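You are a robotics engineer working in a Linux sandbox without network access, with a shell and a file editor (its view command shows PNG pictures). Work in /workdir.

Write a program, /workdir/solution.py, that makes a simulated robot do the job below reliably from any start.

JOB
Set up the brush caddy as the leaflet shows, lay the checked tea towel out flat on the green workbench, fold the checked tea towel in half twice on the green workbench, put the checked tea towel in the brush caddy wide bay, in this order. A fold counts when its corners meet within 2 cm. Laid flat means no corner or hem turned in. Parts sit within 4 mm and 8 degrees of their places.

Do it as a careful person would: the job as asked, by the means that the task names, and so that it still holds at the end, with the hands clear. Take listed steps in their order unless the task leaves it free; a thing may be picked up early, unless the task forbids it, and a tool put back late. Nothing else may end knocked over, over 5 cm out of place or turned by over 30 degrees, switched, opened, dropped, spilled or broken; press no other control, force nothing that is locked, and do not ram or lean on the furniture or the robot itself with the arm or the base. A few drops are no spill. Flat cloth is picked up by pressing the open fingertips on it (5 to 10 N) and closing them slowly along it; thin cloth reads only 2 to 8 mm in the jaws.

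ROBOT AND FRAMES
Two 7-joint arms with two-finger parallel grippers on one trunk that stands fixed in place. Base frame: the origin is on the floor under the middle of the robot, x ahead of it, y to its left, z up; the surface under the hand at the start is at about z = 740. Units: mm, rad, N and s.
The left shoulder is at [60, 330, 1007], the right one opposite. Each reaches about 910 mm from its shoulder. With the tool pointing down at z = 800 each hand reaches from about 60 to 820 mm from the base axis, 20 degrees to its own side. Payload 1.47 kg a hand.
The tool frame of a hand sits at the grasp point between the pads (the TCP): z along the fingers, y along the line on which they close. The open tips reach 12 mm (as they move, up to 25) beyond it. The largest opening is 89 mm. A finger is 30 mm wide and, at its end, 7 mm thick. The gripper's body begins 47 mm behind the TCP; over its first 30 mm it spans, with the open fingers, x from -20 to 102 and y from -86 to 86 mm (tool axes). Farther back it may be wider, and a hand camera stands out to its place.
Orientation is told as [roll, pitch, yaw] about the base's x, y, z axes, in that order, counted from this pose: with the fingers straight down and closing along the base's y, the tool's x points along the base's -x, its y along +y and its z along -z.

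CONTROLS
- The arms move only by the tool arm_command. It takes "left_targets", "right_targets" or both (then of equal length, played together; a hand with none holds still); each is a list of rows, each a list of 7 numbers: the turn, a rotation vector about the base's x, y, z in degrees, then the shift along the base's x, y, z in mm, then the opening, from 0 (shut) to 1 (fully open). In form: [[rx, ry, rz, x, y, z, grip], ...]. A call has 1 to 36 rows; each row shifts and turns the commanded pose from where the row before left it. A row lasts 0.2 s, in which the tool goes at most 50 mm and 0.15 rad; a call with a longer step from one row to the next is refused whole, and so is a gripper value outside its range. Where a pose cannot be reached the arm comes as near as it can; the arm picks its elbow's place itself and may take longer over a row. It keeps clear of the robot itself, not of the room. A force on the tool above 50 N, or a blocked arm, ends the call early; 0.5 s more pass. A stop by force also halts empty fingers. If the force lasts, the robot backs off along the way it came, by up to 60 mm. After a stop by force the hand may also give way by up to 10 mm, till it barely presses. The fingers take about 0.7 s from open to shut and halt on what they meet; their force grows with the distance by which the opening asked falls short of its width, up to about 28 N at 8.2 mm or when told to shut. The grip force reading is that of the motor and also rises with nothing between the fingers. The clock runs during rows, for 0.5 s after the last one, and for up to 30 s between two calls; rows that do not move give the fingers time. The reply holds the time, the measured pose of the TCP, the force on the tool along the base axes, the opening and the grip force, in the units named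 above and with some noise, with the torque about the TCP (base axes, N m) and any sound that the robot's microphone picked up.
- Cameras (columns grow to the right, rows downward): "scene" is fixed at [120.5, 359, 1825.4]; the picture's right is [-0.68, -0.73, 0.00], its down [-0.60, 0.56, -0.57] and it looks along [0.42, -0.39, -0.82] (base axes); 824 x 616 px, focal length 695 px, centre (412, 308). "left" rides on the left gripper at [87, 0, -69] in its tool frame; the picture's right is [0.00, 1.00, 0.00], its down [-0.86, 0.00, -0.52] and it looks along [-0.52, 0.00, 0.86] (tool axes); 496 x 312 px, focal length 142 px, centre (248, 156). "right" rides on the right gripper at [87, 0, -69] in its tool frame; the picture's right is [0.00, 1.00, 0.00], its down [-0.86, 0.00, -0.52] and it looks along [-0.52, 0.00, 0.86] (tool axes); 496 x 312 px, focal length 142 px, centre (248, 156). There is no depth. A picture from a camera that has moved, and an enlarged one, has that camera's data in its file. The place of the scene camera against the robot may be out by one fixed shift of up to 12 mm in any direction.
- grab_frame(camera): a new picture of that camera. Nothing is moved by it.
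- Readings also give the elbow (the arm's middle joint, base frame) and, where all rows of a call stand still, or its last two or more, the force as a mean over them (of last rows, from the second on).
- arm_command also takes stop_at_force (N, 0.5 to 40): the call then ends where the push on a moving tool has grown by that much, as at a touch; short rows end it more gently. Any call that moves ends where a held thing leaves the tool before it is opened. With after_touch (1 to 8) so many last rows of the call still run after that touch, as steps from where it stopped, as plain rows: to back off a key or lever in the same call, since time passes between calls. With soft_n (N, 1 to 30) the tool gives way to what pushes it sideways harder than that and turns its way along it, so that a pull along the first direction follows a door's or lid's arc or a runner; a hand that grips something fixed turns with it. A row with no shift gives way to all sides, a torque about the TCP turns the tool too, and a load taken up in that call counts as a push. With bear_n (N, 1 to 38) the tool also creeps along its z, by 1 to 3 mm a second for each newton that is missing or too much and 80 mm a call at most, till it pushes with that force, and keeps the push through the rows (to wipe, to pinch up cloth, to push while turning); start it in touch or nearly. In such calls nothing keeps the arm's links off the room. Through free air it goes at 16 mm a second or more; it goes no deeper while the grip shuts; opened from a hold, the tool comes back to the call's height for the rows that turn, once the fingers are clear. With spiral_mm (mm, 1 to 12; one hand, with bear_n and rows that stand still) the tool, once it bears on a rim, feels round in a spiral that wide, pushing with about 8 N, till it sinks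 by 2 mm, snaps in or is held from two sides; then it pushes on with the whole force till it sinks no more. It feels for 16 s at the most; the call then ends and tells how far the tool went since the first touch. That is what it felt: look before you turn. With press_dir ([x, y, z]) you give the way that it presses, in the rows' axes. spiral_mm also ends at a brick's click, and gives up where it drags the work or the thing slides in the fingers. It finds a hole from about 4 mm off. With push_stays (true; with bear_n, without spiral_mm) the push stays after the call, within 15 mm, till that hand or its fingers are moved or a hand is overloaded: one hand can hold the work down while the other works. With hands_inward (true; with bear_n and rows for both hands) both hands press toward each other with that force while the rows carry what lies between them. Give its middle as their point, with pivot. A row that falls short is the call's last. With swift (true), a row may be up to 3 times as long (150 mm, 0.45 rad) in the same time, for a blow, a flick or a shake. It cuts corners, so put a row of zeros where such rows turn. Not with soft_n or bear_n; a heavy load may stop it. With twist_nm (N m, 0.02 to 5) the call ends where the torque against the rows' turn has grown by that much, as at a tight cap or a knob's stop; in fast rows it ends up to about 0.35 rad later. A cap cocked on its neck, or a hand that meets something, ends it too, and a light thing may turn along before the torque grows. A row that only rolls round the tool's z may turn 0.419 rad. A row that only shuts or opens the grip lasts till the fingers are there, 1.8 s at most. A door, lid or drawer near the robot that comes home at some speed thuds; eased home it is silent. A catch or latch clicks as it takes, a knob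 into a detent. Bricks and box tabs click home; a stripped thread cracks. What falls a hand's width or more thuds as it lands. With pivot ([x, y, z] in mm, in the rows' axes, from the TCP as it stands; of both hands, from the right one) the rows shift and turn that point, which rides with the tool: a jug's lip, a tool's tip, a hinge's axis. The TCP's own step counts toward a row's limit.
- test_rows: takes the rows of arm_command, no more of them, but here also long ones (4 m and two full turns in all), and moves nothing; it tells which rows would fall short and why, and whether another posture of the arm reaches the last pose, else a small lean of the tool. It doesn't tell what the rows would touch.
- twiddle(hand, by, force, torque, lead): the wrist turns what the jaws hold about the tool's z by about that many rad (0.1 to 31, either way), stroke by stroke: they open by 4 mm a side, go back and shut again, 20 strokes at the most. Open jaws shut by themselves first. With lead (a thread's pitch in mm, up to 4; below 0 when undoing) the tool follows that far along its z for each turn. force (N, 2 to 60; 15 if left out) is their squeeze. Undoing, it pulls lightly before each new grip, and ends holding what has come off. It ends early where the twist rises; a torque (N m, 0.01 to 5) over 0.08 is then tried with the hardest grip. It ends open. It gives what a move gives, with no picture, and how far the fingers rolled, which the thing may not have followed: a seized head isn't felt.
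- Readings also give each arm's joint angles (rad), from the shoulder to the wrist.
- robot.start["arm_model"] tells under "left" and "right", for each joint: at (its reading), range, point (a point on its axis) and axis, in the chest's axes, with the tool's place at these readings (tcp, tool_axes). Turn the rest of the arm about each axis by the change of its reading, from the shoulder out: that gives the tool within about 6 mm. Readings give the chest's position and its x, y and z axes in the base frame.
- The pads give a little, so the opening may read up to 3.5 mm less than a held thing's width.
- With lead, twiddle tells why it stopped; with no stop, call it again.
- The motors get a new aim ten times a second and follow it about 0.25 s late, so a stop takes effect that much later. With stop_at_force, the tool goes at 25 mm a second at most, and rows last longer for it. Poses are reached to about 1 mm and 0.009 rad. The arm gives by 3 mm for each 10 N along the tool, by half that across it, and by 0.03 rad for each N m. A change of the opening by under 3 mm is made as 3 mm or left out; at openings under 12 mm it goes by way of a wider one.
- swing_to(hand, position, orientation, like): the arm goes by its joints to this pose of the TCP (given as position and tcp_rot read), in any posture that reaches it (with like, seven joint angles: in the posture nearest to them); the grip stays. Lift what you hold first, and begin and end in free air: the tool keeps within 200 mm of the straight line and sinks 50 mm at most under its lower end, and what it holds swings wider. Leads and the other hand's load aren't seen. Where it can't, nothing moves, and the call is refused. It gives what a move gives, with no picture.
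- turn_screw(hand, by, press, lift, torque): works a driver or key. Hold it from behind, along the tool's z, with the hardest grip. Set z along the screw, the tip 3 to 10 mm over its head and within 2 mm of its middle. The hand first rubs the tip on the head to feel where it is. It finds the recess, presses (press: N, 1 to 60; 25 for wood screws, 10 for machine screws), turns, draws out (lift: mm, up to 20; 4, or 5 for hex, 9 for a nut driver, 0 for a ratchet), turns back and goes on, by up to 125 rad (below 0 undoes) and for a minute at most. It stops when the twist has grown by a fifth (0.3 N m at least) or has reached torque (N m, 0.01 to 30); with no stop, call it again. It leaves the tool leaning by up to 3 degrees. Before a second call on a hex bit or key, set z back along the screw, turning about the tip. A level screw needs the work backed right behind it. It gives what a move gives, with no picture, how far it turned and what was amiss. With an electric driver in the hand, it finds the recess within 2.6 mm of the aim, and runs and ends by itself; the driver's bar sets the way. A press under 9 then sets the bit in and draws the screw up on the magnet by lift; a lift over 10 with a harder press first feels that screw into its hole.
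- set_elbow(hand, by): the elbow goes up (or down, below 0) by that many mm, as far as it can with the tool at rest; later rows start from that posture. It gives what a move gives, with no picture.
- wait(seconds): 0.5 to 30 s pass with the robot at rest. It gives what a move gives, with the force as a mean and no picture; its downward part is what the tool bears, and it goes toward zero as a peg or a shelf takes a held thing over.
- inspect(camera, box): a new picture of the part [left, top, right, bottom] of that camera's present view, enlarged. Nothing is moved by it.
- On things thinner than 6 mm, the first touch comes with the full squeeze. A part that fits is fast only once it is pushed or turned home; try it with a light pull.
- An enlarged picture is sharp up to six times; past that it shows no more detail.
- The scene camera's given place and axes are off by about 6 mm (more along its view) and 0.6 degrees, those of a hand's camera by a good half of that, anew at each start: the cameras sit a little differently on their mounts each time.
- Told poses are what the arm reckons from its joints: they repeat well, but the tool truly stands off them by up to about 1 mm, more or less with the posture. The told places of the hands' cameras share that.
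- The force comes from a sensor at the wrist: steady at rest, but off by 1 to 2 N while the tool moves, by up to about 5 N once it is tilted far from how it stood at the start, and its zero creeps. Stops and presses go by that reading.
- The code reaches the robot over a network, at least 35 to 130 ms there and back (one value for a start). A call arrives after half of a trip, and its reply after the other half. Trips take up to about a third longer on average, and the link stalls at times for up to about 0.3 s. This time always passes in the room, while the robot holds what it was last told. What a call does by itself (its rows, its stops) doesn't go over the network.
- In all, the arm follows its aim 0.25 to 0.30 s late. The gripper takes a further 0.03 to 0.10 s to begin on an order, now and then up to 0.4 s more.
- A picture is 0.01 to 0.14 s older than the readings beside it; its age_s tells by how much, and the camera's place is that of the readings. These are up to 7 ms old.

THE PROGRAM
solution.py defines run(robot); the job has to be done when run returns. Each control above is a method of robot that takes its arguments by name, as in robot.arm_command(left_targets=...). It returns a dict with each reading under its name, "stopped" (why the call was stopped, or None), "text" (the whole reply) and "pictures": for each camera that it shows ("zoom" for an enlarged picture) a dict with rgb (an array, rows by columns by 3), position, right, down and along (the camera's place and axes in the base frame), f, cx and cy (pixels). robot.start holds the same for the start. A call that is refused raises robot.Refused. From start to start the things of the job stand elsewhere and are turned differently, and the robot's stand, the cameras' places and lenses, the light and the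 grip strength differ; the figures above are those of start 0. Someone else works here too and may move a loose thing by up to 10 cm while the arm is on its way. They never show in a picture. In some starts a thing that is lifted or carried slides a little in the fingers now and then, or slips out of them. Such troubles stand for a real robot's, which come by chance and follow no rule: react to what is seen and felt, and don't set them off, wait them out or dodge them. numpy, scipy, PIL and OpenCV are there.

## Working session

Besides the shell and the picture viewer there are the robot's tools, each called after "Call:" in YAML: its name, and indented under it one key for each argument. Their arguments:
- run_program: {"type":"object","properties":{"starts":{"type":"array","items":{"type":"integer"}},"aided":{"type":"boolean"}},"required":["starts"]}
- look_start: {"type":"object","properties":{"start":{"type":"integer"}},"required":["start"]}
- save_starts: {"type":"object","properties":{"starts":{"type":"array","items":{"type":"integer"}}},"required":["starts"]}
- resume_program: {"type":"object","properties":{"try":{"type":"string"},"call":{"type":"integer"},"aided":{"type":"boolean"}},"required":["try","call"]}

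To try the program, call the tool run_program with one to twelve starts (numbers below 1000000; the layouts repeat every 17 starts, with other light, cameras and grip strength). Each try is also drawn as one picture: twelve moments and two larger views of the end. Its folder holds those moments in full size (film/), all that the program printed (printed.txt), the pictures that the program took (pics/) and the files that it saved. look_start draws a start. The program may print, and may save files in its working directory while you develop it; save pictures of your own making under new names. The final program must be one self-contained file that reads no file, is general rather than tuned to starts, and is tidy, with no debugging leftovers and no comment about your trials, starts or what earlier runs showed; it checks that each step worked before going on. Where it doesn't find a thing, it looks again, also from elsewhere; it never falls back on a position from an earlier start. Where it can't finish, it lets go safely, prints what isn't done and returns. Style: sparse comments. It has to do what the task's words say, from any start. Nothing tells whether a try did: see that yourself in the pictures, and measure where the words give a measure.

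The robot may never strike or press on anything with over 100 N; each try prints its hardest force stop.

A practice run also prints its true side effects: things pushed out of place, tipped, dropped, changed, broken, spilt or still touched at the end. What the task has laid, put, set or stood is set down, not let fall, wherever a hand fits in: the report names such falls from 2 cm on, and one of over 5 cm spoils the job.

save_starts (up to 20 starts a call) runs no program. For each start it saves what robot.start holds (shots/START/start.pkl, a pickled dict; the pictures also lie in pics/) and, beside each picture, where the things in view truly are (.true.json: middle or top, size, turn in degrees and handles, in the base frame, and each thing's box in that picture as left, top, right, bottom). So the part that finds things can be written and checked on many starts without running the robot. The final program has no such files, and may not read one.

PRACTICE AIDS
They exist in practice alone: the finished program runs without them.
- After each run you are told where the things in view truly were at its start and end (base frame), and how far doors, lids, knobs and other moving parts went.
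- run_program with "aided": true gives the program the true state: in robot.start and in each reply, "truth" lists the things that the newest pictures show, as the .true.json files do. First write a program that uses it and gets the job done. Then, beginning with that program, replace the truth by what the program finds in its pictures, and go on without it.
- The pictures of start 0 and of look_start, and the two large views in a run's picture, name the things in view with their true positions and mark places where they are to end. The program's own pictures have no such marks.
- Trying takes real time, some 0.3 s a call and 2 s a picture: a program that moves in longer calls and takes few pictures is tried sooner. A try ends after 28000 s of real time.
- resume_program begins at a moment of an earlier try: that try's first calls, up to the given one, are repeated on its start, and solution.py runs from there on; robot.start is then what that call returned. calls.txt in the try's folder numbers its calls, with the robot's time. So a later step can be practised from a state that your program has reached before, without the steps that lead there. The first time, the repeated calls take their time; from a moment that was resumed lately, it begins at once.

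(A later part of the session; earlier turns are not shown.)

View /workdir/tmp/m.png

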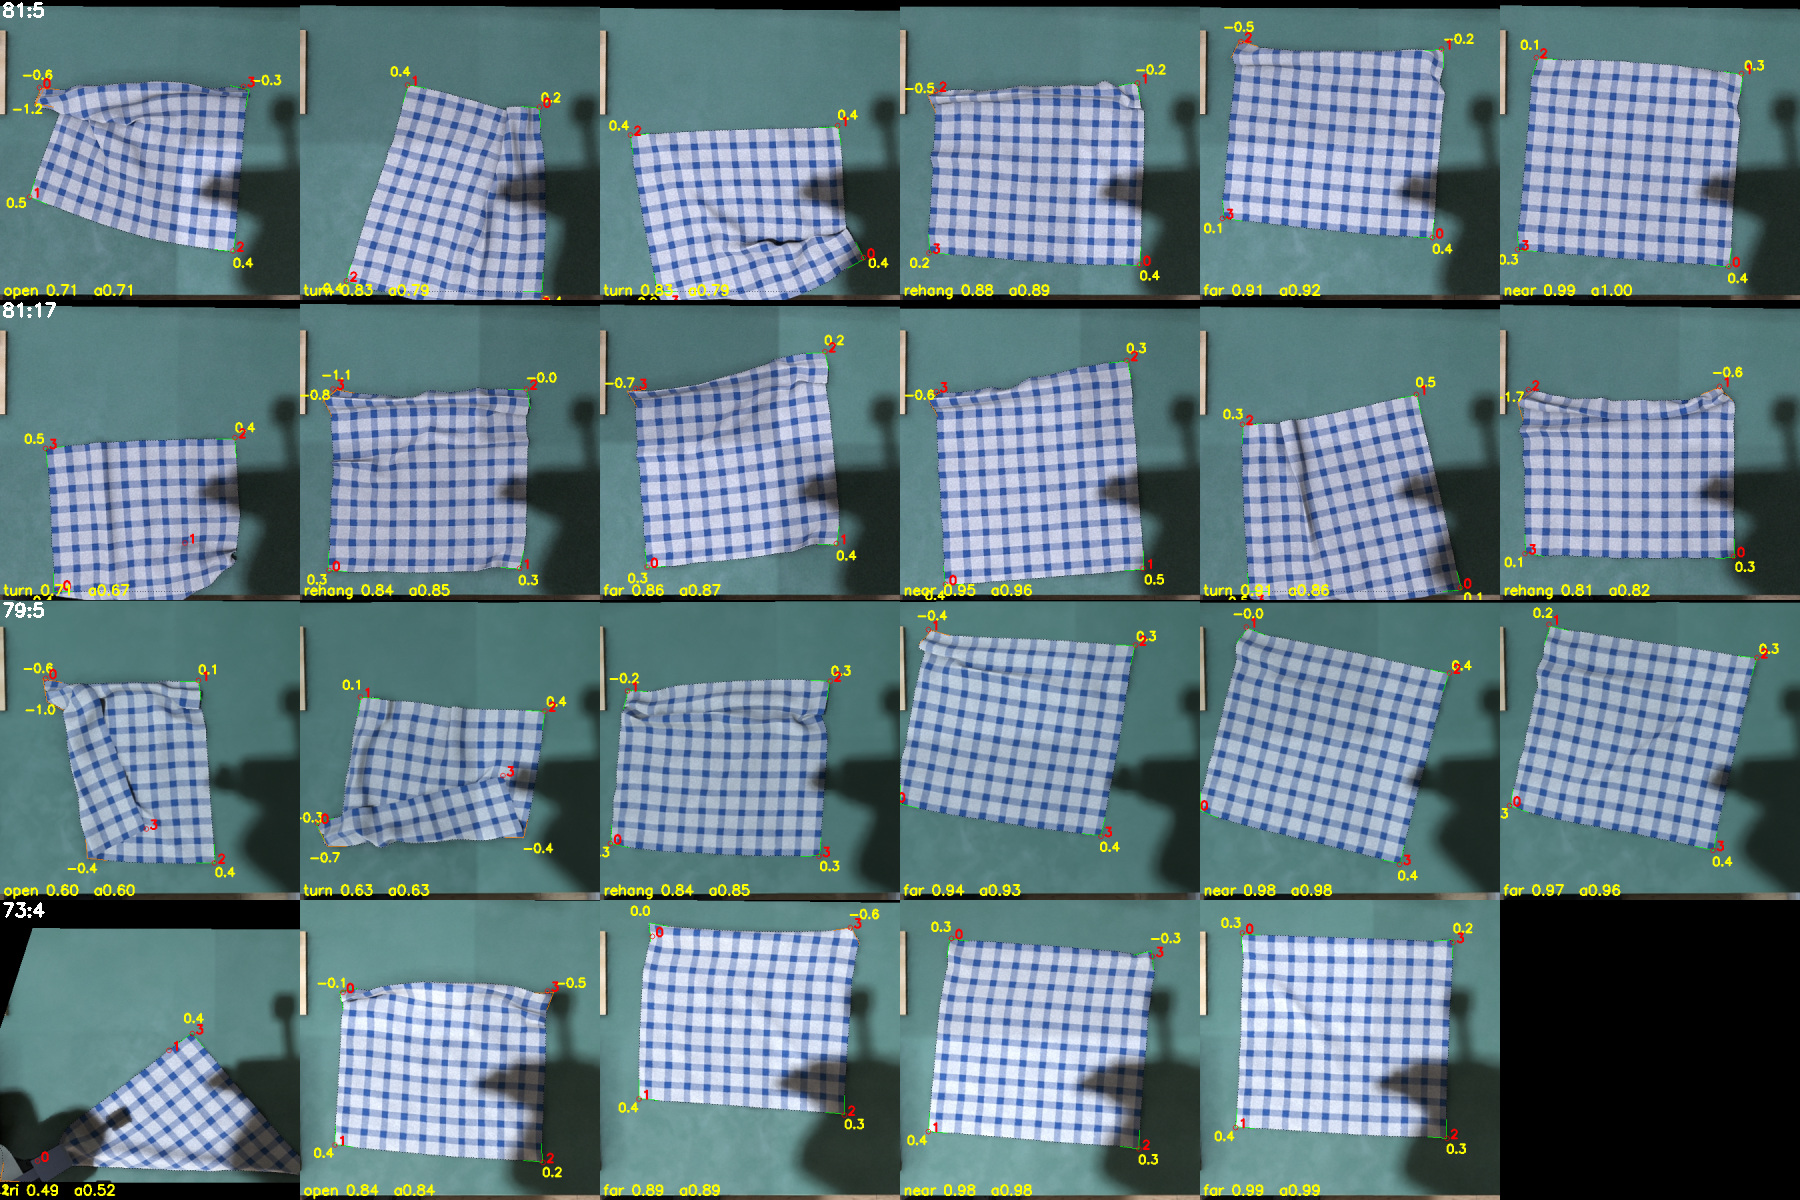

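```bash
cd /workdir && cp -r src tmp/src_v9 && wc -l src/*.py && cat src/01_dev.py src/60_towel_seen.py
```

```text
    76 src/00_head.py
    88 src/01_dev.py
   143 src/05_view.py
    62 src/10_kin.py
   237 src/20_motion.py
    98 src/30_seen.py
   304 src/35_things.py
    71 src/40_vantage.py
   130 src/45_scene.py
   134 src/50_grasp.py
   322 src/55_assembly.py
    74 src/57_room.py
   213 src/60_towel_seen.py
   242 src/70_towel.py
   185 src/75_spread.py
   139 src/80_fold.py
    57 src/90_main.py
  2575 total
import time, pickle, json  # DEV
T0 = time.time()  # DEV
LOG = open("log.txt", "a")  # DEV
TRUTH = {}  # DEV
COUNT = [0]  # DEV
def log(*a):  # DEV
    print(*[np.round(x, 1).tolist() if isinstance(x, np.ndarray) else (round(float(x), 2) if isinstance(x, (float, np.floating)) else x) for x in a], file=LOG, flush=True)  # DEV
def log_reply(r, rows, options):  # DEV
    extra = [l for l in r["text"].split("\n") if not l.startswith(("left_", "right_", "chest", "clock", "head")) and "joints allow" not in l]  # DEV
    for h in rows:  # DEV
        s = h.side  # DEV
        log("   .", r["clock"], "rt%d" % (time.time() - T0), s[0], len(rows[h]), r[s + "_position"], "y%.0f l%.0f j3 %.1f" % (split_pose(h.R)[1], np.degrees(norm(split_pose(h.R)[0])), h.q[2]), "F", r[s + "_wrist_force"], "g", r[s + "_opening"], r[s + "_grip_force"], options or "", " | ".join(extra)[:300])  # DEV
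def note_truth(reply, data, camera, rig):  # DEV
    COUNT[0] += 1  # DEV
    if "truth" in reply:  # DEV
        TRUTH["all"] = reply["truth"]  # DEV
        for t in reply["truth"]: TRUTH[t["name"]] = t  # DEV
    with open("views.pkl", "ab") as f:  # DEV
        pickle.dump(dict(n=COUNT[0], camera=camera, data={k: v for k, v in data.items() if k != "rgb"}, truth=reply.get("truth"), clock=rig.reply["clock"], tag=TRUTH.get("tag"), mount=rig.hands[camera].lens.error.copy() if camera in rig.hands else None, state={k: v for k, v in rig.reply.items() if k.startswith(("left_", "right_"))}), f)  # DEV
def true_towel():  # DEV
    t = TRUTH.get("checked tea towel")  # DEV
    if t is None: return None, 0  # DEV
    C = np.array(t["own_corners"])  # DEV
    log("TOWEL", C.astype(int).tolist(), t["lies_open"], t["top_z"], np.linalg.norm(C - np.roll(C, -1, 0), axis=1).round())  # DEV
    return C, t["lies_open"]  # DEV
def draw_cloth(cl, C=None, label="", marks=()):  # DEV
    im = np.uint8(cl.plan.rgb[..., ::-1]).copy(); px = lambda xy: tuple(int(round(a)) for a in (cl.plan.origin - xy[:2])[::-1])  # DEV
    if cl.found:  # DEV
        for p in cl.outline[::4]: cv2.circle(im, px(p), 0, (0, 0, 0), 1)  # DEV
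        for c in cl.corners:  # DEV
            for h in c.hems: cv2.line(im, px(c.tip), px(c.tip + h * 28), (0, 255, 0) if c.score > -0.3 else (0, 128, 255), 1)  # DEV
            cv2.putText(im, "%.1f" % c.score, px(c.tip - c.inward * 22 + [-5, 15]), 0, 0.6, (0, 255, 255), 2)  # DEV
    if C is not None:  # DEV
        for k, c in enumerate(C): cv2.circle(im, px(c), 4, (0, 0, 255), 1); cv2.putText(im, str(k), px(c + [0, -5, 0]), 0, 0.6, (0, 0, 255), 2)  # DEV
    for m in marks: cv2.drawMarker(im, px(m), (255, 0, 255), 0, 14, 2)  # DEV
    cv2.putText(im, label, (5, im.shape[0] - 8), 0, 0.7, (0, 255, 255), 2)  # DEV
    return im  # DEV
SHOTS = [0]  # DEV
def note_cloth(cl, label=""):  # DEV
    C, o = true_towel(); SHOTS[0] += 1  # DEV
    cv2.imwrite("plan%02d.png" % SHOTS[0], np.uint8(cl.plan.rgb[..., ::-1])); json.dump(dict(origin=cl.plan.origin.tolist(), truth=TRUTH.get("checked tea towel"), label=TRUTH.get("label", "")), open("plan%02d.json" % SHOTS[0], "w"))  # DEV
    cv2.imwrite("top%02d.png" % SHOTS[0], draw_cloth(cl, C, "%s %.2f %s" % (TRUTH.get("label", ""), o, label + (" a%.2f" % cl.share if cl.found else ""))))  # DEV
def true_miss(thing):  # DEV
    same = [t for t in TRUTH.get("all") or [] if t["name"].replace(" stencil", "").replace("caddy handle", "handle") == thing.name]  # DEV
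    c = thing.centre + (45 * UP if thing.name == "handle" else 0)  # DEV
    if not same: return "?"  # DEV
    t = min(same, key=lambda t: norm(c - t["centre"]))  # DEV
    return "miss %s tilt %s yaw %s" % (np.round(c - t["centre"], 1).tolist(), t.get("tilt"), t.get("yaw"))  # DEV
def note(**k):  # DEV
    with open("notes.pkl", "ab") as f: pickle.dump(dict(n=COUNT[0], **{a: (b.__dict__ if hasattr(b, "__dict__") else b) for a, b in k.items()}), f)  # DEV
def which():  # DEV
    import os  # DEV
    return int(os.getcwd().split("start")[-1])  # DEV
def save_state(scene, room):  # DEV
    d = dict(lens={s: h.lens.__dict__ for s, h in scene.rig.hands.items()}, front=scene.front, left_edge=scene.left_edge, moved=room.moved, things={n: getattr(scene, n) and getattr(scene, n).__dict__ for n in ("caddy", "board", "leaflet")}, calls=None)  # DEV
    pickle.dump(d, open("/workdir/tmp/state_%d.pkl" % which(), "wb")); log("SAVED at clock", scene.rig.reply["clock"])  # DEV
def load_state(robot):  # DEV
    d = pickle.load(open("/workdir/tmp/state_%d.pkl" % which(), "rb")); rig = Rig(robot); scene = Scene(rig); room = Room(scene)  # DEV
    for s, h in rig.hands.items(): h.lens.__dict__.update(d["lens"][s])  # DEV
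    scene.front, scene.left_edge, room.moved, scene.calibrated, scene.surveys = d["front"], d["left_edge"], d["moved"], set(rig.hands.values()), 1  # DEV
    for n, kind in (("caddy", Caddy), ("board", Board), ("leaflet", Leaflet)):  # DEV
        t = d["things"][n]; setattr(scene, n, t and kind(*t["xy"], t["yaw"], t["rise"]))  # DEV
    return rig, scene, room  # DEV
def mark(name):  # DEV
    log("MARK", name); TRUTH["label"] = name  # DEV
def spy(T, label, p=None, half=150):  # DEV
    if "scene" not in TRUTH: TRUTH["scene"] = T.rig.picture("scene")  # DEV
    u = np.clip(TRUTH["scene"].project(np.array(T.right.p + [0, 60, -100] if p is None else p, float)), [half, half * .75], [824 - half, 616 - half * .75]); T.rig.picture("scene", [u[0] - half, u[1] - half * .75, u[0] + half, u[1] + half * .75])  # DEV
    t = TRUTH.get("checked tea towel")  # DEV
    if t is None: return  # DEV
    C = np.array(t["own_corners"]); log("SPY", label, COUNT[0], C.astype(int).tolist(), t["lies_open"], np.linalg.norm(C[:, None] - C, axis=-1)[np.triu_indices(4, 1)].round().astype(int).tolist(), T.left.opening, T.right.opening)  # DEV
def guard(fn):  # DEV
    def run(robot):  # DEV
        try: fn(robot)  # DEV
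        except Exception as e:  # DEV
            import traceback  # DEV
            print("FAILED", repr(e)); log("FAILED", repr(e)); log(traceback.format_exc())  # DEV
    return run  # DEV
def close(T, xy, h=230):  # DEV
    if "checked tea towel" not in TRUTH: return  # DEV
    hand = T.right; T.rise(hand, 150); eye = at(xy, BENCH + h); hand.travel(*hand.leaning(*eye_at(eye, tool(180, -13)), eye)); TRUTH["tag"] = "close"  # DEV
    zoom(hand, at(xy, BENCH) + grid([-90, 90], [-100, 100], 0), 5); TRUTH["tag"] = ""; true_towel()  # DEV
def say(label, cl):  # DEV
    t = TRUTH.get("checked tea towel"); seen = (np.array(cl.box()[2:]).round(), cl.sides().round()) if cl.found else ()  # DEV
    if t is None: return log("SAY", label, *seen)  # DEV
    C = np.array(t["own_corners"]); D = np.linalg.norm(C[:, None] - C, axis=-1)[np.triu_indices(4, 1)]  # DEV
    log("SAY", label, *seen, t["lies_open"], D.round().astype(int).tolist(), (C[:, 2] - 740).round().astype(int).tolist())  # DEV
UNTIL, AGAIN = 750, 330  # DEV
# ---------------------------------------------------------------- seeing the towel

WIDTH, LENGTH = 300.0, 312.0


class Plan:
    """Pictures laid out on a level plane at 1 mm a pixel; rows run along -x and columns along -y."""

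    def __init__(self, views, low, high, z):
        self.origin = np.array(high, float)
        rows, cols = np.ceil(self.origin - low).astype(int)
        self.xy = self.origin - np.stack(np.mgrid[:rows, :cols], -1)
        points = np.concatenate([self.xy, np.full((rows, cols, 1), z)], -1)
        total, weight = np.zeros((rows, cols, 3), np.float32), np.zeros((rows, cols), np.float32)
        for view in views:
            uv = view.project(points).astype(np.float32)
            border = np.minimum(uv, np.float32([view.width - 1, view.height - 1]) - uv).min(-1)
            w = np.clip(border / 10, 0, 1)
            total += w[..., None] * cv2.remap(view.rgb, uv[..., 0], uv[..., 1], cv2.INTER_LINEAR)
            weight += w
        self.seen = weight > 0.05
        self.rgb = total / np.maximum(weight, 1e-3)[..., None]

    def sample(self, image, xy):
        index = self.origin - np.asarray(xy, float)
        return ndimage.map_coordinates(image, [index[..., 0], index[..., 1]], order=1, mode="nearest")


def disc(radius):
    return cv2.getStructuringElement(cv2.MORPH_ELLIPSE, (2 * radius + 1,) * 2)


def fit_line(points):
    centre = points.mean(0)
    _, s, vt = np.linalg.svd(points - centre, full_matrices=False)
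    along = vt[0] * np.sign(vt[0] @ (points[-1] - points[0]))
    return centre, along, s[1] / np.sqrt(len(points))


def crossing(p, u, q, v):
    return p + u * np.linalg.solve(np.array([u, -v]).T, q - p)[0]


def squared(inward):
    """The hems of a square corner with that bisector, the left one first."""
    return direction(heading(inward) + 45), direction(heading(inward) - 45)


class Corner:
    def __init__(self, tip, hems, score):
        self.tip, self.hems, self.score = tip, hems, score
        self.inward = unit(hems[0] + hems[1])


class Cloth:
    """The towel as seen from above: its outline and the corners that lie free."""

    def __init__(self, plan, allowed):
        self.plan = plan
        green, self.blue = chroma(cv2.GaussianBlur(plan.rgb, (0, 0), 0.8))
        allowed = allowed & plan.seen
        bench = allowed & (green > 0.6 * np.percentile(green[allowed], 70))
        level, cast = np.median(green[bench]), np.median(self.blue[bench])
        self.grey = np.log(cv2.GaussianBlur(plan.rgb[..., 0], (0, 0), 0.8) + 6)
        checks = self.blue - ndimage.median_filter(self.blue[::4, ::4], 9).repeat(4, 0).repeat(4, 1)[
            :green.shape[0], :green.shape[1]] > 0.22
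        mask = allowed & (green < 0.42 * level) & (self.blue > cast - 0.75)
        mask = cv2.morphologyEx(np.uint8(mask), cv2.MORPH_OPEN, disc(2))
        labels, n = ndimage.label(cv2.morphologyEx(mask, cv2.MORPH_CLOSE, disc(2)))
        votes = np.bincount(labels[checks & (ndimage.binary_erosion(mask, iterations=3))], minlength=n + 1)
        votes[0] = 0
        self.found = votes.max() > 150
        if not self.found:
            return
        self.mask = ndimage.binary_fill_holes(labels == votes.argmax())
        self.share = self.mask.sum() / WIDTH / LENGTH
        self.centre = plan.xy[self.mask].mean(0)
        self.outline = self.trace()
        self.corners = self.find_corners()

    def trace(self):
        """The outline, anticlockwise, a point each millimetre."""
        contour = max(cv2.findContours(np.uint8(self.mask), cv2.RETR_EXTERNAL, cv2.CHAIN_APPROX_NONE)[0], key=len)
        points = ndimage.gaussian_filter1d(self.plan.origin - contour[:, 0, ::-1], 1.5, axis=0, mode="wrap")
        if cv2.contourArea(np.float32(points), True) < 0:
            points = points[::-1]
        points = np.vstack([points, points[:1]])
        run = np.r_[0, np.cumsum(np.linalg.norm(np.diff(points, axis=0), axis=1))]
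        steps = np.arange(0, run[-1], 1.0)
        return np.stack([np.interp(steps, run, points[:, 0]), np.interp(steps, run, points[:, 1])], 1)

    def weave(self, tip, hems, size=30):
        """How well the checks near a corner run along its two hems, from -1 to 1."""
        a, b = np.mgrid[3:size + 3, 3:size + 3]
        patch = self.plan.sample(self.grey, tip + a[..., None] * hems[0] + b[..., None] * hems[1])
        slope = np.gradient(patch, axis=0) + 1j * np.gradient(patch, axis=1)
        return float(np.real(slope ** 4 / (np.abs(slope) ** 2 + 1e-9)).sum() / (np.abs(slope) ** 2).sum())

    def find_corners(self):
        line, n = self.outline, len(self.outline)
        before, after = line - np.roll(line, 12, 0), np.roll(line, -12, 0) - line
        bend = np.degrees(np.arctan2(before[:, 0] * after[:, 1] - before[:, 1] * after[:, 0], (before * after).sum(1)))
        corners = []
        for i in np.flatnonzero((bend > 50) & (bend == ndimage.maximum_filter1d(bend, 25, mode="wrap"))):
            (p, u, e0), (q, v, e1) = (fit_line(line[(i + s * np.arange(4, 30)) % n]) for s in (1, -1))
            angle = np.degrees(np.arccos(u @ v))
            if not 45 < angle < 130:
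                continue
            tip = crossing(p, u, q, v)
            score = self.weave(tip, (u, v)) - abs(angle - 90) / 70 - 0.2 * (e0 + e1) - max(0, norm(tip - line[i]) - 3) / 12
            corners.append(Corner(tip if norm(tip - line[i]) < 6 else line[i], (u, v), score))
        return sorted(corners, key=lambda c: -c.score)

    def corner_near(self, xy, within):
        near = [c for c in self.corners if norm(c.tip - xy) < within]
        return max(near, key=lambda c: c.score - norm(c.tip - xy) / (2 * within)) if near else None

    def point(self, way):
        """The tip that lies farthest that way, and the direction from it into the cloth."""
        tip = self.outline[np.argmax(self.outline @ way)]
        corner = self.corner_near(tip, 12)
        if corner and corner.score > -0.4:
            return corner.tip, corner.inward
        return tip, unit(self.plan.xy[self.mask & (np.linalg.norm(self.plan.xy - tip, axis=-1) < 45)].mean(0) - tip)

    def ends(self):
        """Two ends that lie far apart, true corners if there are such; the left one first."""
        far = self.farthest_from(self.farthest_from(self.centre))
        ends = [c for c in self.corners if c.score > -0.6]
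        for way in np.outer([1, -1], unit(far - self.farthest_from(far))):
            tip, inward = self.point(way)
            ends.append(Corner(tip, [inward] * 2, -0.7))
        pair = max(((a, b) for a in ends for b in ends), key=lambda p: norm(p[0].tip - p[1].tip) + 40 * (p[0].score + p[1].score))
        return sorted(pair, key=lambda c: c.tip[0] / 3 - c.tip[1])

    def box(self):
        """The middle, the long direction (to the left), the length and the width of the rectangle round it."""
        centre, size, angle = cv2.minAreaRect(np.float32(self.outline))
        along = direction(angle + 90 * (size[1] > size[0]))
        return np.array(centre), along * np.sign(along[1]), max(size), min(size)

    def quad(self):
        """The four lines that fit the outline, as their crossings: far left, near left, near right, far right."""
        n = len(self.outline)
        ends = [np.argmax(self.outline @ direction(heading(self.box()[1]) % 90 // 45 * -90 + heading(self.box()[1]) % 90 + a))
                for a in (45, 135, 225, 315)]
        sides = []
        for a, b in zip(ends, np.roll(ends, -1)):
            length = max((b - a) % n, 10)
            sides.append(fit_line(self.outline[(a + np.arange(length // 10, length - length // 10)) % n])[:2])
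        return np.array([crossing(*sides[k - 1], *sides[k]) if abs(sides[k - 1][1] @ sides[k][1]) < 0.9 else self.outline[ends[k]]
                         for k in range(4)])

    def sides(self):
        """The lengths of the left, near, right and far sides of the quad."""
        corners = self.quad()
        return np.linalg.norm(corners - np.roll(corners, -1, 0), axis=1)

    @property
    def axes(self):
        """The directions of the weave: the one that is nearest to ahead, and the one to its left."""
        slope = (np.gradient(self.grey, axis=0) + 1j * np.gradient(self.grey, axis=1))[ndimage.binary_erosion(self.mask, iterations=4)]
        ahead = direction(np.degrees(np.angle((slope ** 4 / (np.abs(slope) ** 2 + 1e-9)).sum())) / 4)
        return ahead, perp(ahead)

    def four(self):
        """The likeliest corners of a towel that lies open: far left, near left, near right, far right."""
        corners = []
        for angle in heading(self.axes[0]) + np.array([45, 135, 225, 315]):
            way = direction(angle)
            tip, inward = self.point(way)
            near = [c for c in self.corners if c.score > -0.5 and (tip - c.tip) @ way < 35 and c.inward @ way < -0.5
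                    and unit(c.tip - self.centre) @ way > 0.9]
            corners.append(near[0] if near else Corner(tip, [inward] * 2, -1.0))
        return corners

    def frame(self):
        """The corners of the rectangle round it that runs along the weave, in the same order."""
        axes = np.array(self.axes)
        (near, right), (far, left) = np.percentile(self.outline @ axes.T, [1, 99], axis=0)
        return np.array([[far, left], [near, left], [near, right], [far, right]]) @ axes

    def bow(self, a, b):
        """How far the outline strays from the straight line, on its way anticlockwise from one corner to another."""
        n = len(self.outline)
        first, last = (np.argmin(np.linalg.norm(self.outline - corner.tip, axis=1)) for corner in (a, b))
        points = self.outline[(first + np.arange((last - first) % n + 1)) % n]
        return np.abs((points - a.tip) @ perp(unit(b.tip - a.tip))).max()

    def flaws(self):
        """How far each of the four corners, with its hems, is from lying flat; up to 1 is good."""
        corners = self.four()
        bows = [self.bow(corners[k - 1], corners[k]) / 7.5 for k in range(4)]
        return np.array([max(1 - 3 * (corner.score + 0.05), bows[k], bows[k - 3]) for k, corner in enumerate(corners)])

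    def cleanest_hem(self, ahead):
        """The two corners of a hem that lies free, best one across from what is amiss; ahead favours the far one."""
        amiss, hems = unit(self.frame().mean(0) - self.centre), []
        for a, b in itertools.permutations(self.corners, 2):
            along = unit(b.tip - a.tip)
            if 255 < norm(b.tip - a.tip) < 335 and self.bow(a, b) < 35:
                sides = (a, a.hems[0] @ along, (along, perp(along))), (b, -b.hems[1] @ along, (perp(along), -along))
                pair = [c if c.score > -0.35 and fit > 0.85 else Corner(c.tip, square, min(c.score, -0.6)) for c, fit, square in sides]
                worse, better = sorted(c.score for c in pair)
                if worse > -0.35 or (worse > -1.5 and better > -0.1):
                    hems.append((worse + better - self.bow(a, b) / 50 + 0.25 * perp(along) @ amiss + ahead * along[1], *pair))
        return max(hems, key=lambda hem: hem[0])[1:] if hems else None

    def farthest_from(self, xy):
        return self.outline[np.argmax(np.linalg.norm(self.outline - xy, axis=1))]
```

```bash
cd /workdir && cat src/70_towel.py
```

```text
# ---------------------------------------------------------------- handling cloth

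LOW = BENCH + 26


def lowest_edge(R):
    """The lowest edge of the shut fingertips, as counted from their middle."""
    return sum(half * axis * np.clip(-8 * axis[2], -1, 1) for half, axis in ((15, R[:, 0]), (7, R[:, 1])))


def standing(hand, xy, R):
    """The pose, leant as far as the reach needs, in which the lowest edge of the shut fingertips is on the bench at xy."""
    pose = None, R
    for _ in range(3):
        pose = hand.tip_pose(at(xy, BENCH - 3) - lowest_edge(pose[1]), R, 50)
    if not hand.reaches(*pose):
        raise Failed("the towel is out of reach")
    return pose


def facing(hand, xy, yaw):
    """Of the two yaws that close along the same line, the one that is farther from the wrist's stop."""
    return yaw + 180 * (abs(wrap(yaw - hand.bearing(xy))) < 90)


class Handling:
    """Moves for cloth in the free part of the bench, between the caddy and the right wall."""

    def __init__(self, scene):
        self.scene, self.rig, self.left, self.right = scene, scene.rig, scene.rig.left, scene.rig.right
        self.wall, self.back = scene.left_edge - 1190, scene.front + 400
        if scene.leaflet:
            edge = scene.leaflet.point(grid(0, np.linspace(-210, 210, 22), 0))
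            self.back = np.min(edge[(edge[:, 1] < Room.SIDE) & (edge[:, 1] > -620), 0], initial=scene.front + 600)
        # Where the near left corner of the open towel belongs.
        self.home = np.array([max(scene.front + 25, np.clip(self.back - 360, 262, 285)), Room.SIDE - 55])
        log("SITE", self.home, self.back)  # DEV

    def view(self, xy, height, side):
        hand, scene = self.right, self.scene
        self.rise(hand, 150)
        hand.grip = FULL_OPENING
        eye = at(xy, BENCH + height)
        hand.travel(*hand.leaning(*eye_at(eye, tool(180, -13)), eye))
        plan = Plan(panorama(hand), (scene.front - 10, self.wall + 15), (self.home[0] + 440, side), BENCH + 2)
        cloth = Cloth(plan, (plan.xy[..., 0] > scene.front + 2) & ~np.any([t.covers(plan.xy, 3) for t in scene.furniture()], 0))
        note_cloth(cloth)  # DEV
        return cloth

    def look(self, offset=(150, -200), height=450):
        """The towel from above; where it does not show, from other places."""
        for shift, side in (((0, 0), 10), ((90, -120), 10), ((60, 130), 260)):
            cloth = self.view(self.home + offset + shift, height, Room.SIDE + side)
            if cloth.found:
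                return cloth
            self.let_go()
            height = 450
        raise Failed("the towel is not to be seen")

    def rise(self, hand, height):
        if hand.p[2] < BENCH + height - 5:
            hand.move(hand.leaning(at(hand.p, BENCH + height), hand.R, hand.p))

    def stance(self, hand, places, yaws, opening):
        """An orientation with the fingertips level with each other, in which the hand can work at the places."""
        blocks, points = self.scene.obstacles(), gripper(opening)
        for pitch in sorted(range(-45, 46, 3), key=abs):
            for yaw in yaws:
                R = tool(hand.allows(places[0], yaw), pitch)
                if all(clearance(at(xy, LOW) + points @ R.T, blocks) > 5 and hand.reaches(at(xy, LOW - 8), R)
                       and hand.reaches(at(xy, LOW + 40), R) for xy in places):
                    return R
        raise Failed("the towel is out of reach")

    def hover(self, hand, xy, R, opening):
        self.rise(hand, 125)
        hand.grip = opening
        above = hand.leaning(at(xy, LOW + 100), R, at(xy, LOW + 100))
        carry(hand, above, self.scene.obstacles())
        if hand is self.right and not -0.1 < hand.q[2] < 0.8:
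            hand.swing(*above, 0.4)

    def touch(self, hand, xy, R, height=12):
        if hand.move((at(xy, LOW + height), R)) or norm(hand.p[:2] - xy) > 8:
            raise Failed("the hand did not get to the towel")
        hand.shift([0, 0, -height - 22], stop_at_force=2.5)

    def gather(self, hand, force):
        hand.play([hand.row()] * 2 + hand.grip_rows(0, int(hand.grip / 7.2)) + [hand.row()], bear_n=force, press_dir=DOWN)
        log("PINCH", hand.side, hand.tip, hand.yaw, np.degrees(norm(split_pose(hand.R)[0])), hand.opening, hand.read("grip_force"))  # DEV
        hand.shift(10 * UP)

    def pinch(self, hand, xy, yaw, inward, opening=36, force=5, height=12):
        """Gathers a ridge between the fingertips; a narrow, light pinch takes the top layer alone."""
        R = self.stance(hand, [xy, xy + 15 * inward], [yaw], opening)
        self.hover(hand, xy, R, opening)
        xy = xy + inward * min(np.degrees(norm(split_pose(R)[0])), 7)
        for n in range(3):
            self.touch(hand, xy + 4 * n * inward, R, height)
            self.gather(hand, force + 1.5 * n)
            if hand.opening > 1.4:
                return
            hand.set_grip(opening + 10 * n + 10)
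        raise Failed("the fingers missed the towel")

    def pinch_corner(self, hand, corner, height=12):
        """Pinches a ridge that runs out to the tip."""
        xy = corner.tip + 24 * corner.inward
        self.pinch(hand, xy, facing(hand, xy, heading(corner.inward)), corner.inward, height=height)

    def pinch_hem(self, hand, tip, along, across, depth=22, force=5):
        """Pinches a ridge that runs along the hem that leads from a corner to the other hand."""
        self.pinch(hand, tip + 24 * along + depth * across, heading(along) + 180 * (hand is self.left), along, 38, force)

    def pinch_layers(self, hand, xy, R, least):
        """Raises a ridge in all layers, then eases off before closing on it, so that its two sides stay equal."""
        p, R = standing(hand, xy, R)
        self.hover(hand, p[:2], R, 43)
        for opening in (43, 47, 51):
            hand.grip = opening
            self.touch(hand, p[:2], R, 20)
            hand.play([hand.row()] * 2 + hand.grip_rows(opening - 27, 5) + [hand.row()], bear_n=11, press_dir=DOWN)
            hand.play([hand.row(6 * UP)] + hand.grip_rows(0, 2) + [hand.row()] * 2)
            log("PINCH", hand.side, hand.tip, hand.yaw, np.degrees(norm(split_pose(hand.R)[0])), hand.opening, hand.read("grip_force"))  # DEV
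            if hand.opening > least:
                return
            hand.shift(-8 * UP, stop_at_force=2.5)
            hand.play([hand.row()] + hand.grip_rows(opening, 6) + [hand.row()], bear_n=9, press_dir=DOWN)
            hand.shift(30 * UP)
        raise Failed("the fingers do not get the layers")

    def release(self, *hands, smooth=False):
        """Sets the pinches down; the opening fingers may smooth them out."""
        for hand in hands if smooth else ():
            hand.shift([0, 0, LOW - 8 - hand.p[2]], speed=20, stop_at_force=2.5)
            hand.play([hand.row()] + hand.grip_rows(36, 4) + [hand.row()], bear_n=3, press_dir=DOWN)
        self.rig.play({h: h.grip_rows(36, 1 if smooth else 3) + self.withdrawal(h) for h in hands})

    def withdrawal(self, hand):
        top = hand.p + 50 * (UP - hand.R[:, 2])
        return hand.rows(hand.p + 10 * (UP - hand.R[:, 2]), hand.leaning(top, hand.R, top))

    def park_left(self):
        hand = self.left
        if hand.p[1] < 0:
            hand.move(hand.leaning(at(hand.p, max(hand.p[2], BENCH + 250)), hand.R, hand.p))
            hand.travel(*hand.pose([400, 40, BENCH + 320], 110))

    def shake(self, *hands):
        self.rig.play({h: [h.row([0, 0, 110]), h.row([0, 0, -110])] * 3 + [h.row()] * 3 for h in hands}, swift=True)
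        self.check_hold(*hands)

    def check_hold(self, *hands):
        if any(hand.opening < 0.5 for hand in hands):
            raise Failed("the towel slipped out")

    def pair(self, grips, span, ahead, height, back=0.0, aside=-18):
        """Places for the fingertips of both hands, counted from home; back swings the fingers toward the robot."""
        x, y = self.home + [ahead, aside]
        return [(np.array([x, y - offset, BENCH + height]), turn([0, 1, 0], back) @ R) for offset, R in zip((0, span), grips)]

    def lift(self, stop, height=110):
        left, right = self.left, self.right
        apart = unit(at(right.p - left.p, 0))
        self.rig.together([(h.tip + height * UP + s * 0.07 * height * apart, h.R) for h, s in ((left, 1), (right, -1))], stop)
        self.check_hold(left, right)

    def stretch(self, grips, most):
        """Draws what both hands hold taut along y, with room to shake it; returns the span."""
        left, right = self.left, self.right
        by = np.array([0, norm(left.tip - right.tip) - most, 0])
        self.rig.play({left: left.rows(left.tip_pose(left.tip, grips[0], 125)),
                       right: right.rows((right.p, right.tip_pose(right.tip + 0.8 * by, grips[1], 125)[1]))})
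        if not right.shift(by, speed=20, stop_at_force=3):
            raise Failed("the towel slipped out")
        right.shift([0, 8, 0])
        log("SPAN", norm(left.tip - right.tip))  # DEV
        return norm(left.tip - right.tip)

    def draw_on(self, grips, span, height, stops, aside=-18):
        """Lets the hanging cloth down before the bench and draws it on over the edge, which combs it out."""
        edge = self.scene.front - 25 - self.home[0]
        for way, speed in ((((edge + 60, height, 30), (edge, height, 42)), 30), (((edge, 60, 42),), 22)):
            way = [self.pair(grips, span, *stop, aside) for stop in way]
            try:
                self.rig.together(*way, speed=speed)
            except Failed:
                self.right.swing(self.right.p, self.right.R, -0.4)
                self.rig.together(way[-1], speed=speed)
            self.rig.wait()
        self.rig.together(*[self.pair(grips, span, *stop, aside) for stop in ((edge + 70, stops[0][1] + 12, 20), *stops)], speed=25)
        self.check_hold(self.left, self.right)

    def rub(self, tracks, height=25):
        """Presses shut fingertips on the cloth and takes it along tracks, each a list of (place, orientation)."""
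        rows = {}
        for hand, track in tracks.items():
            edge = track[0][1].T @ lowest_edge(standing(hand, *track[0])[1])
            poses = [hand.tip_pose(at(xy, BENCH - 3) - at(R @ edge, 0), R, 50) for xy, R in track]
            if not all(hand.reaches(*pose) for pose in poses):
                raise Failed("the towel is out of reach")
            poses = [(p - lowest_edge(R)[2] * UP, R) for p, R in poses]
            self.hover(hand, poses[0][0][:2], poses[0][1], 0)
            self.touch(hand, poses[0][0][:2], poses[0][1], height)
            log("RUB", hand.side, [int(np.degrees(norm(split_pose(R)[0]))) for _, R in poses])  # DEV
            steps = [(b[0] - a[0], np.degrees(rotvec(b[1] @ a[1].T))) for a, b in zip(poses, poses[1:])]
            rows[hand] = [hand.row()] + [hand.row(shift, spin * min(1, 8 / (norm(spin) + 1e-9))) for shift, spin in steps] + [hand.row()]
        self.rig.play(rows, bear_n=4, press_dir=DOWN)
        self.rig.play({hand: self.withdrawal(hand) for hand in tracks})
        self.park_left()

    def turn_round(self, cloth, angle, goal):
        """Turns the cloth by up to about a quarter, with two fingertips, and brings its middle to the goal."""
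        inside, tracks = ndimage.distance_transform_edt(cloth.mask), {}
        firsts = 107 - angle / 2 + np.array([0, -9, -18, -27, 9, -36, 18, -45, 27, -54, 36, -63, 45])
        first = max((a for a in firsts if 30 < min(a, a + angle) and max(a, a + angle) < 160),
                    key=lambda a: min(25, *cloth.plan.sample(inside, cloth.centre + np.outer([110, -110], direction(a)))))
        for hand, radius, yaw in ((self.left, 110, 28), (self.right, -110, 118)):
            tracks[hand] = [(cloth.centre + s * (goal - cloth.centre) + radius * direction(first + s * angle),
                             tool(first + s * angle + yaw)) for s in np.linspace(0, 1, 23)]
        self.rub(tracks)

    def let_go(self):
        """Sets down whatever is held, on the bench."""
        holding = [hand for hand in (self.left, self.right) if hand.grip == 0 and hand.opening > 0.5]
        for hand in (self.left, self.right):
            if hand not in holding:
                hand.set_grip(36)
                self.rise(hand, 150)
        if self.left not in holding:
            self.park_left()
        elif self.right not in holding:
            self.right.travel(*self.right.pose(at(self.home + [100, -400], BENCH + 300), 225))
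        if holding:
            middle = np.mean([hand.tip for hand in holding], 0)
            place = self.home + [170, -150 if self.right in holding else -40]
            for shift in (at(place, middle[2]) - middle, (BENCH + 25 - middle[2]) * UP):
                self.rig.play({hand: hand.rows(hand.tip_pose(hand.tip + shift, hand.R), speed=30) for hand in holding})
            self.release(*holding)
        self.park_left()
```

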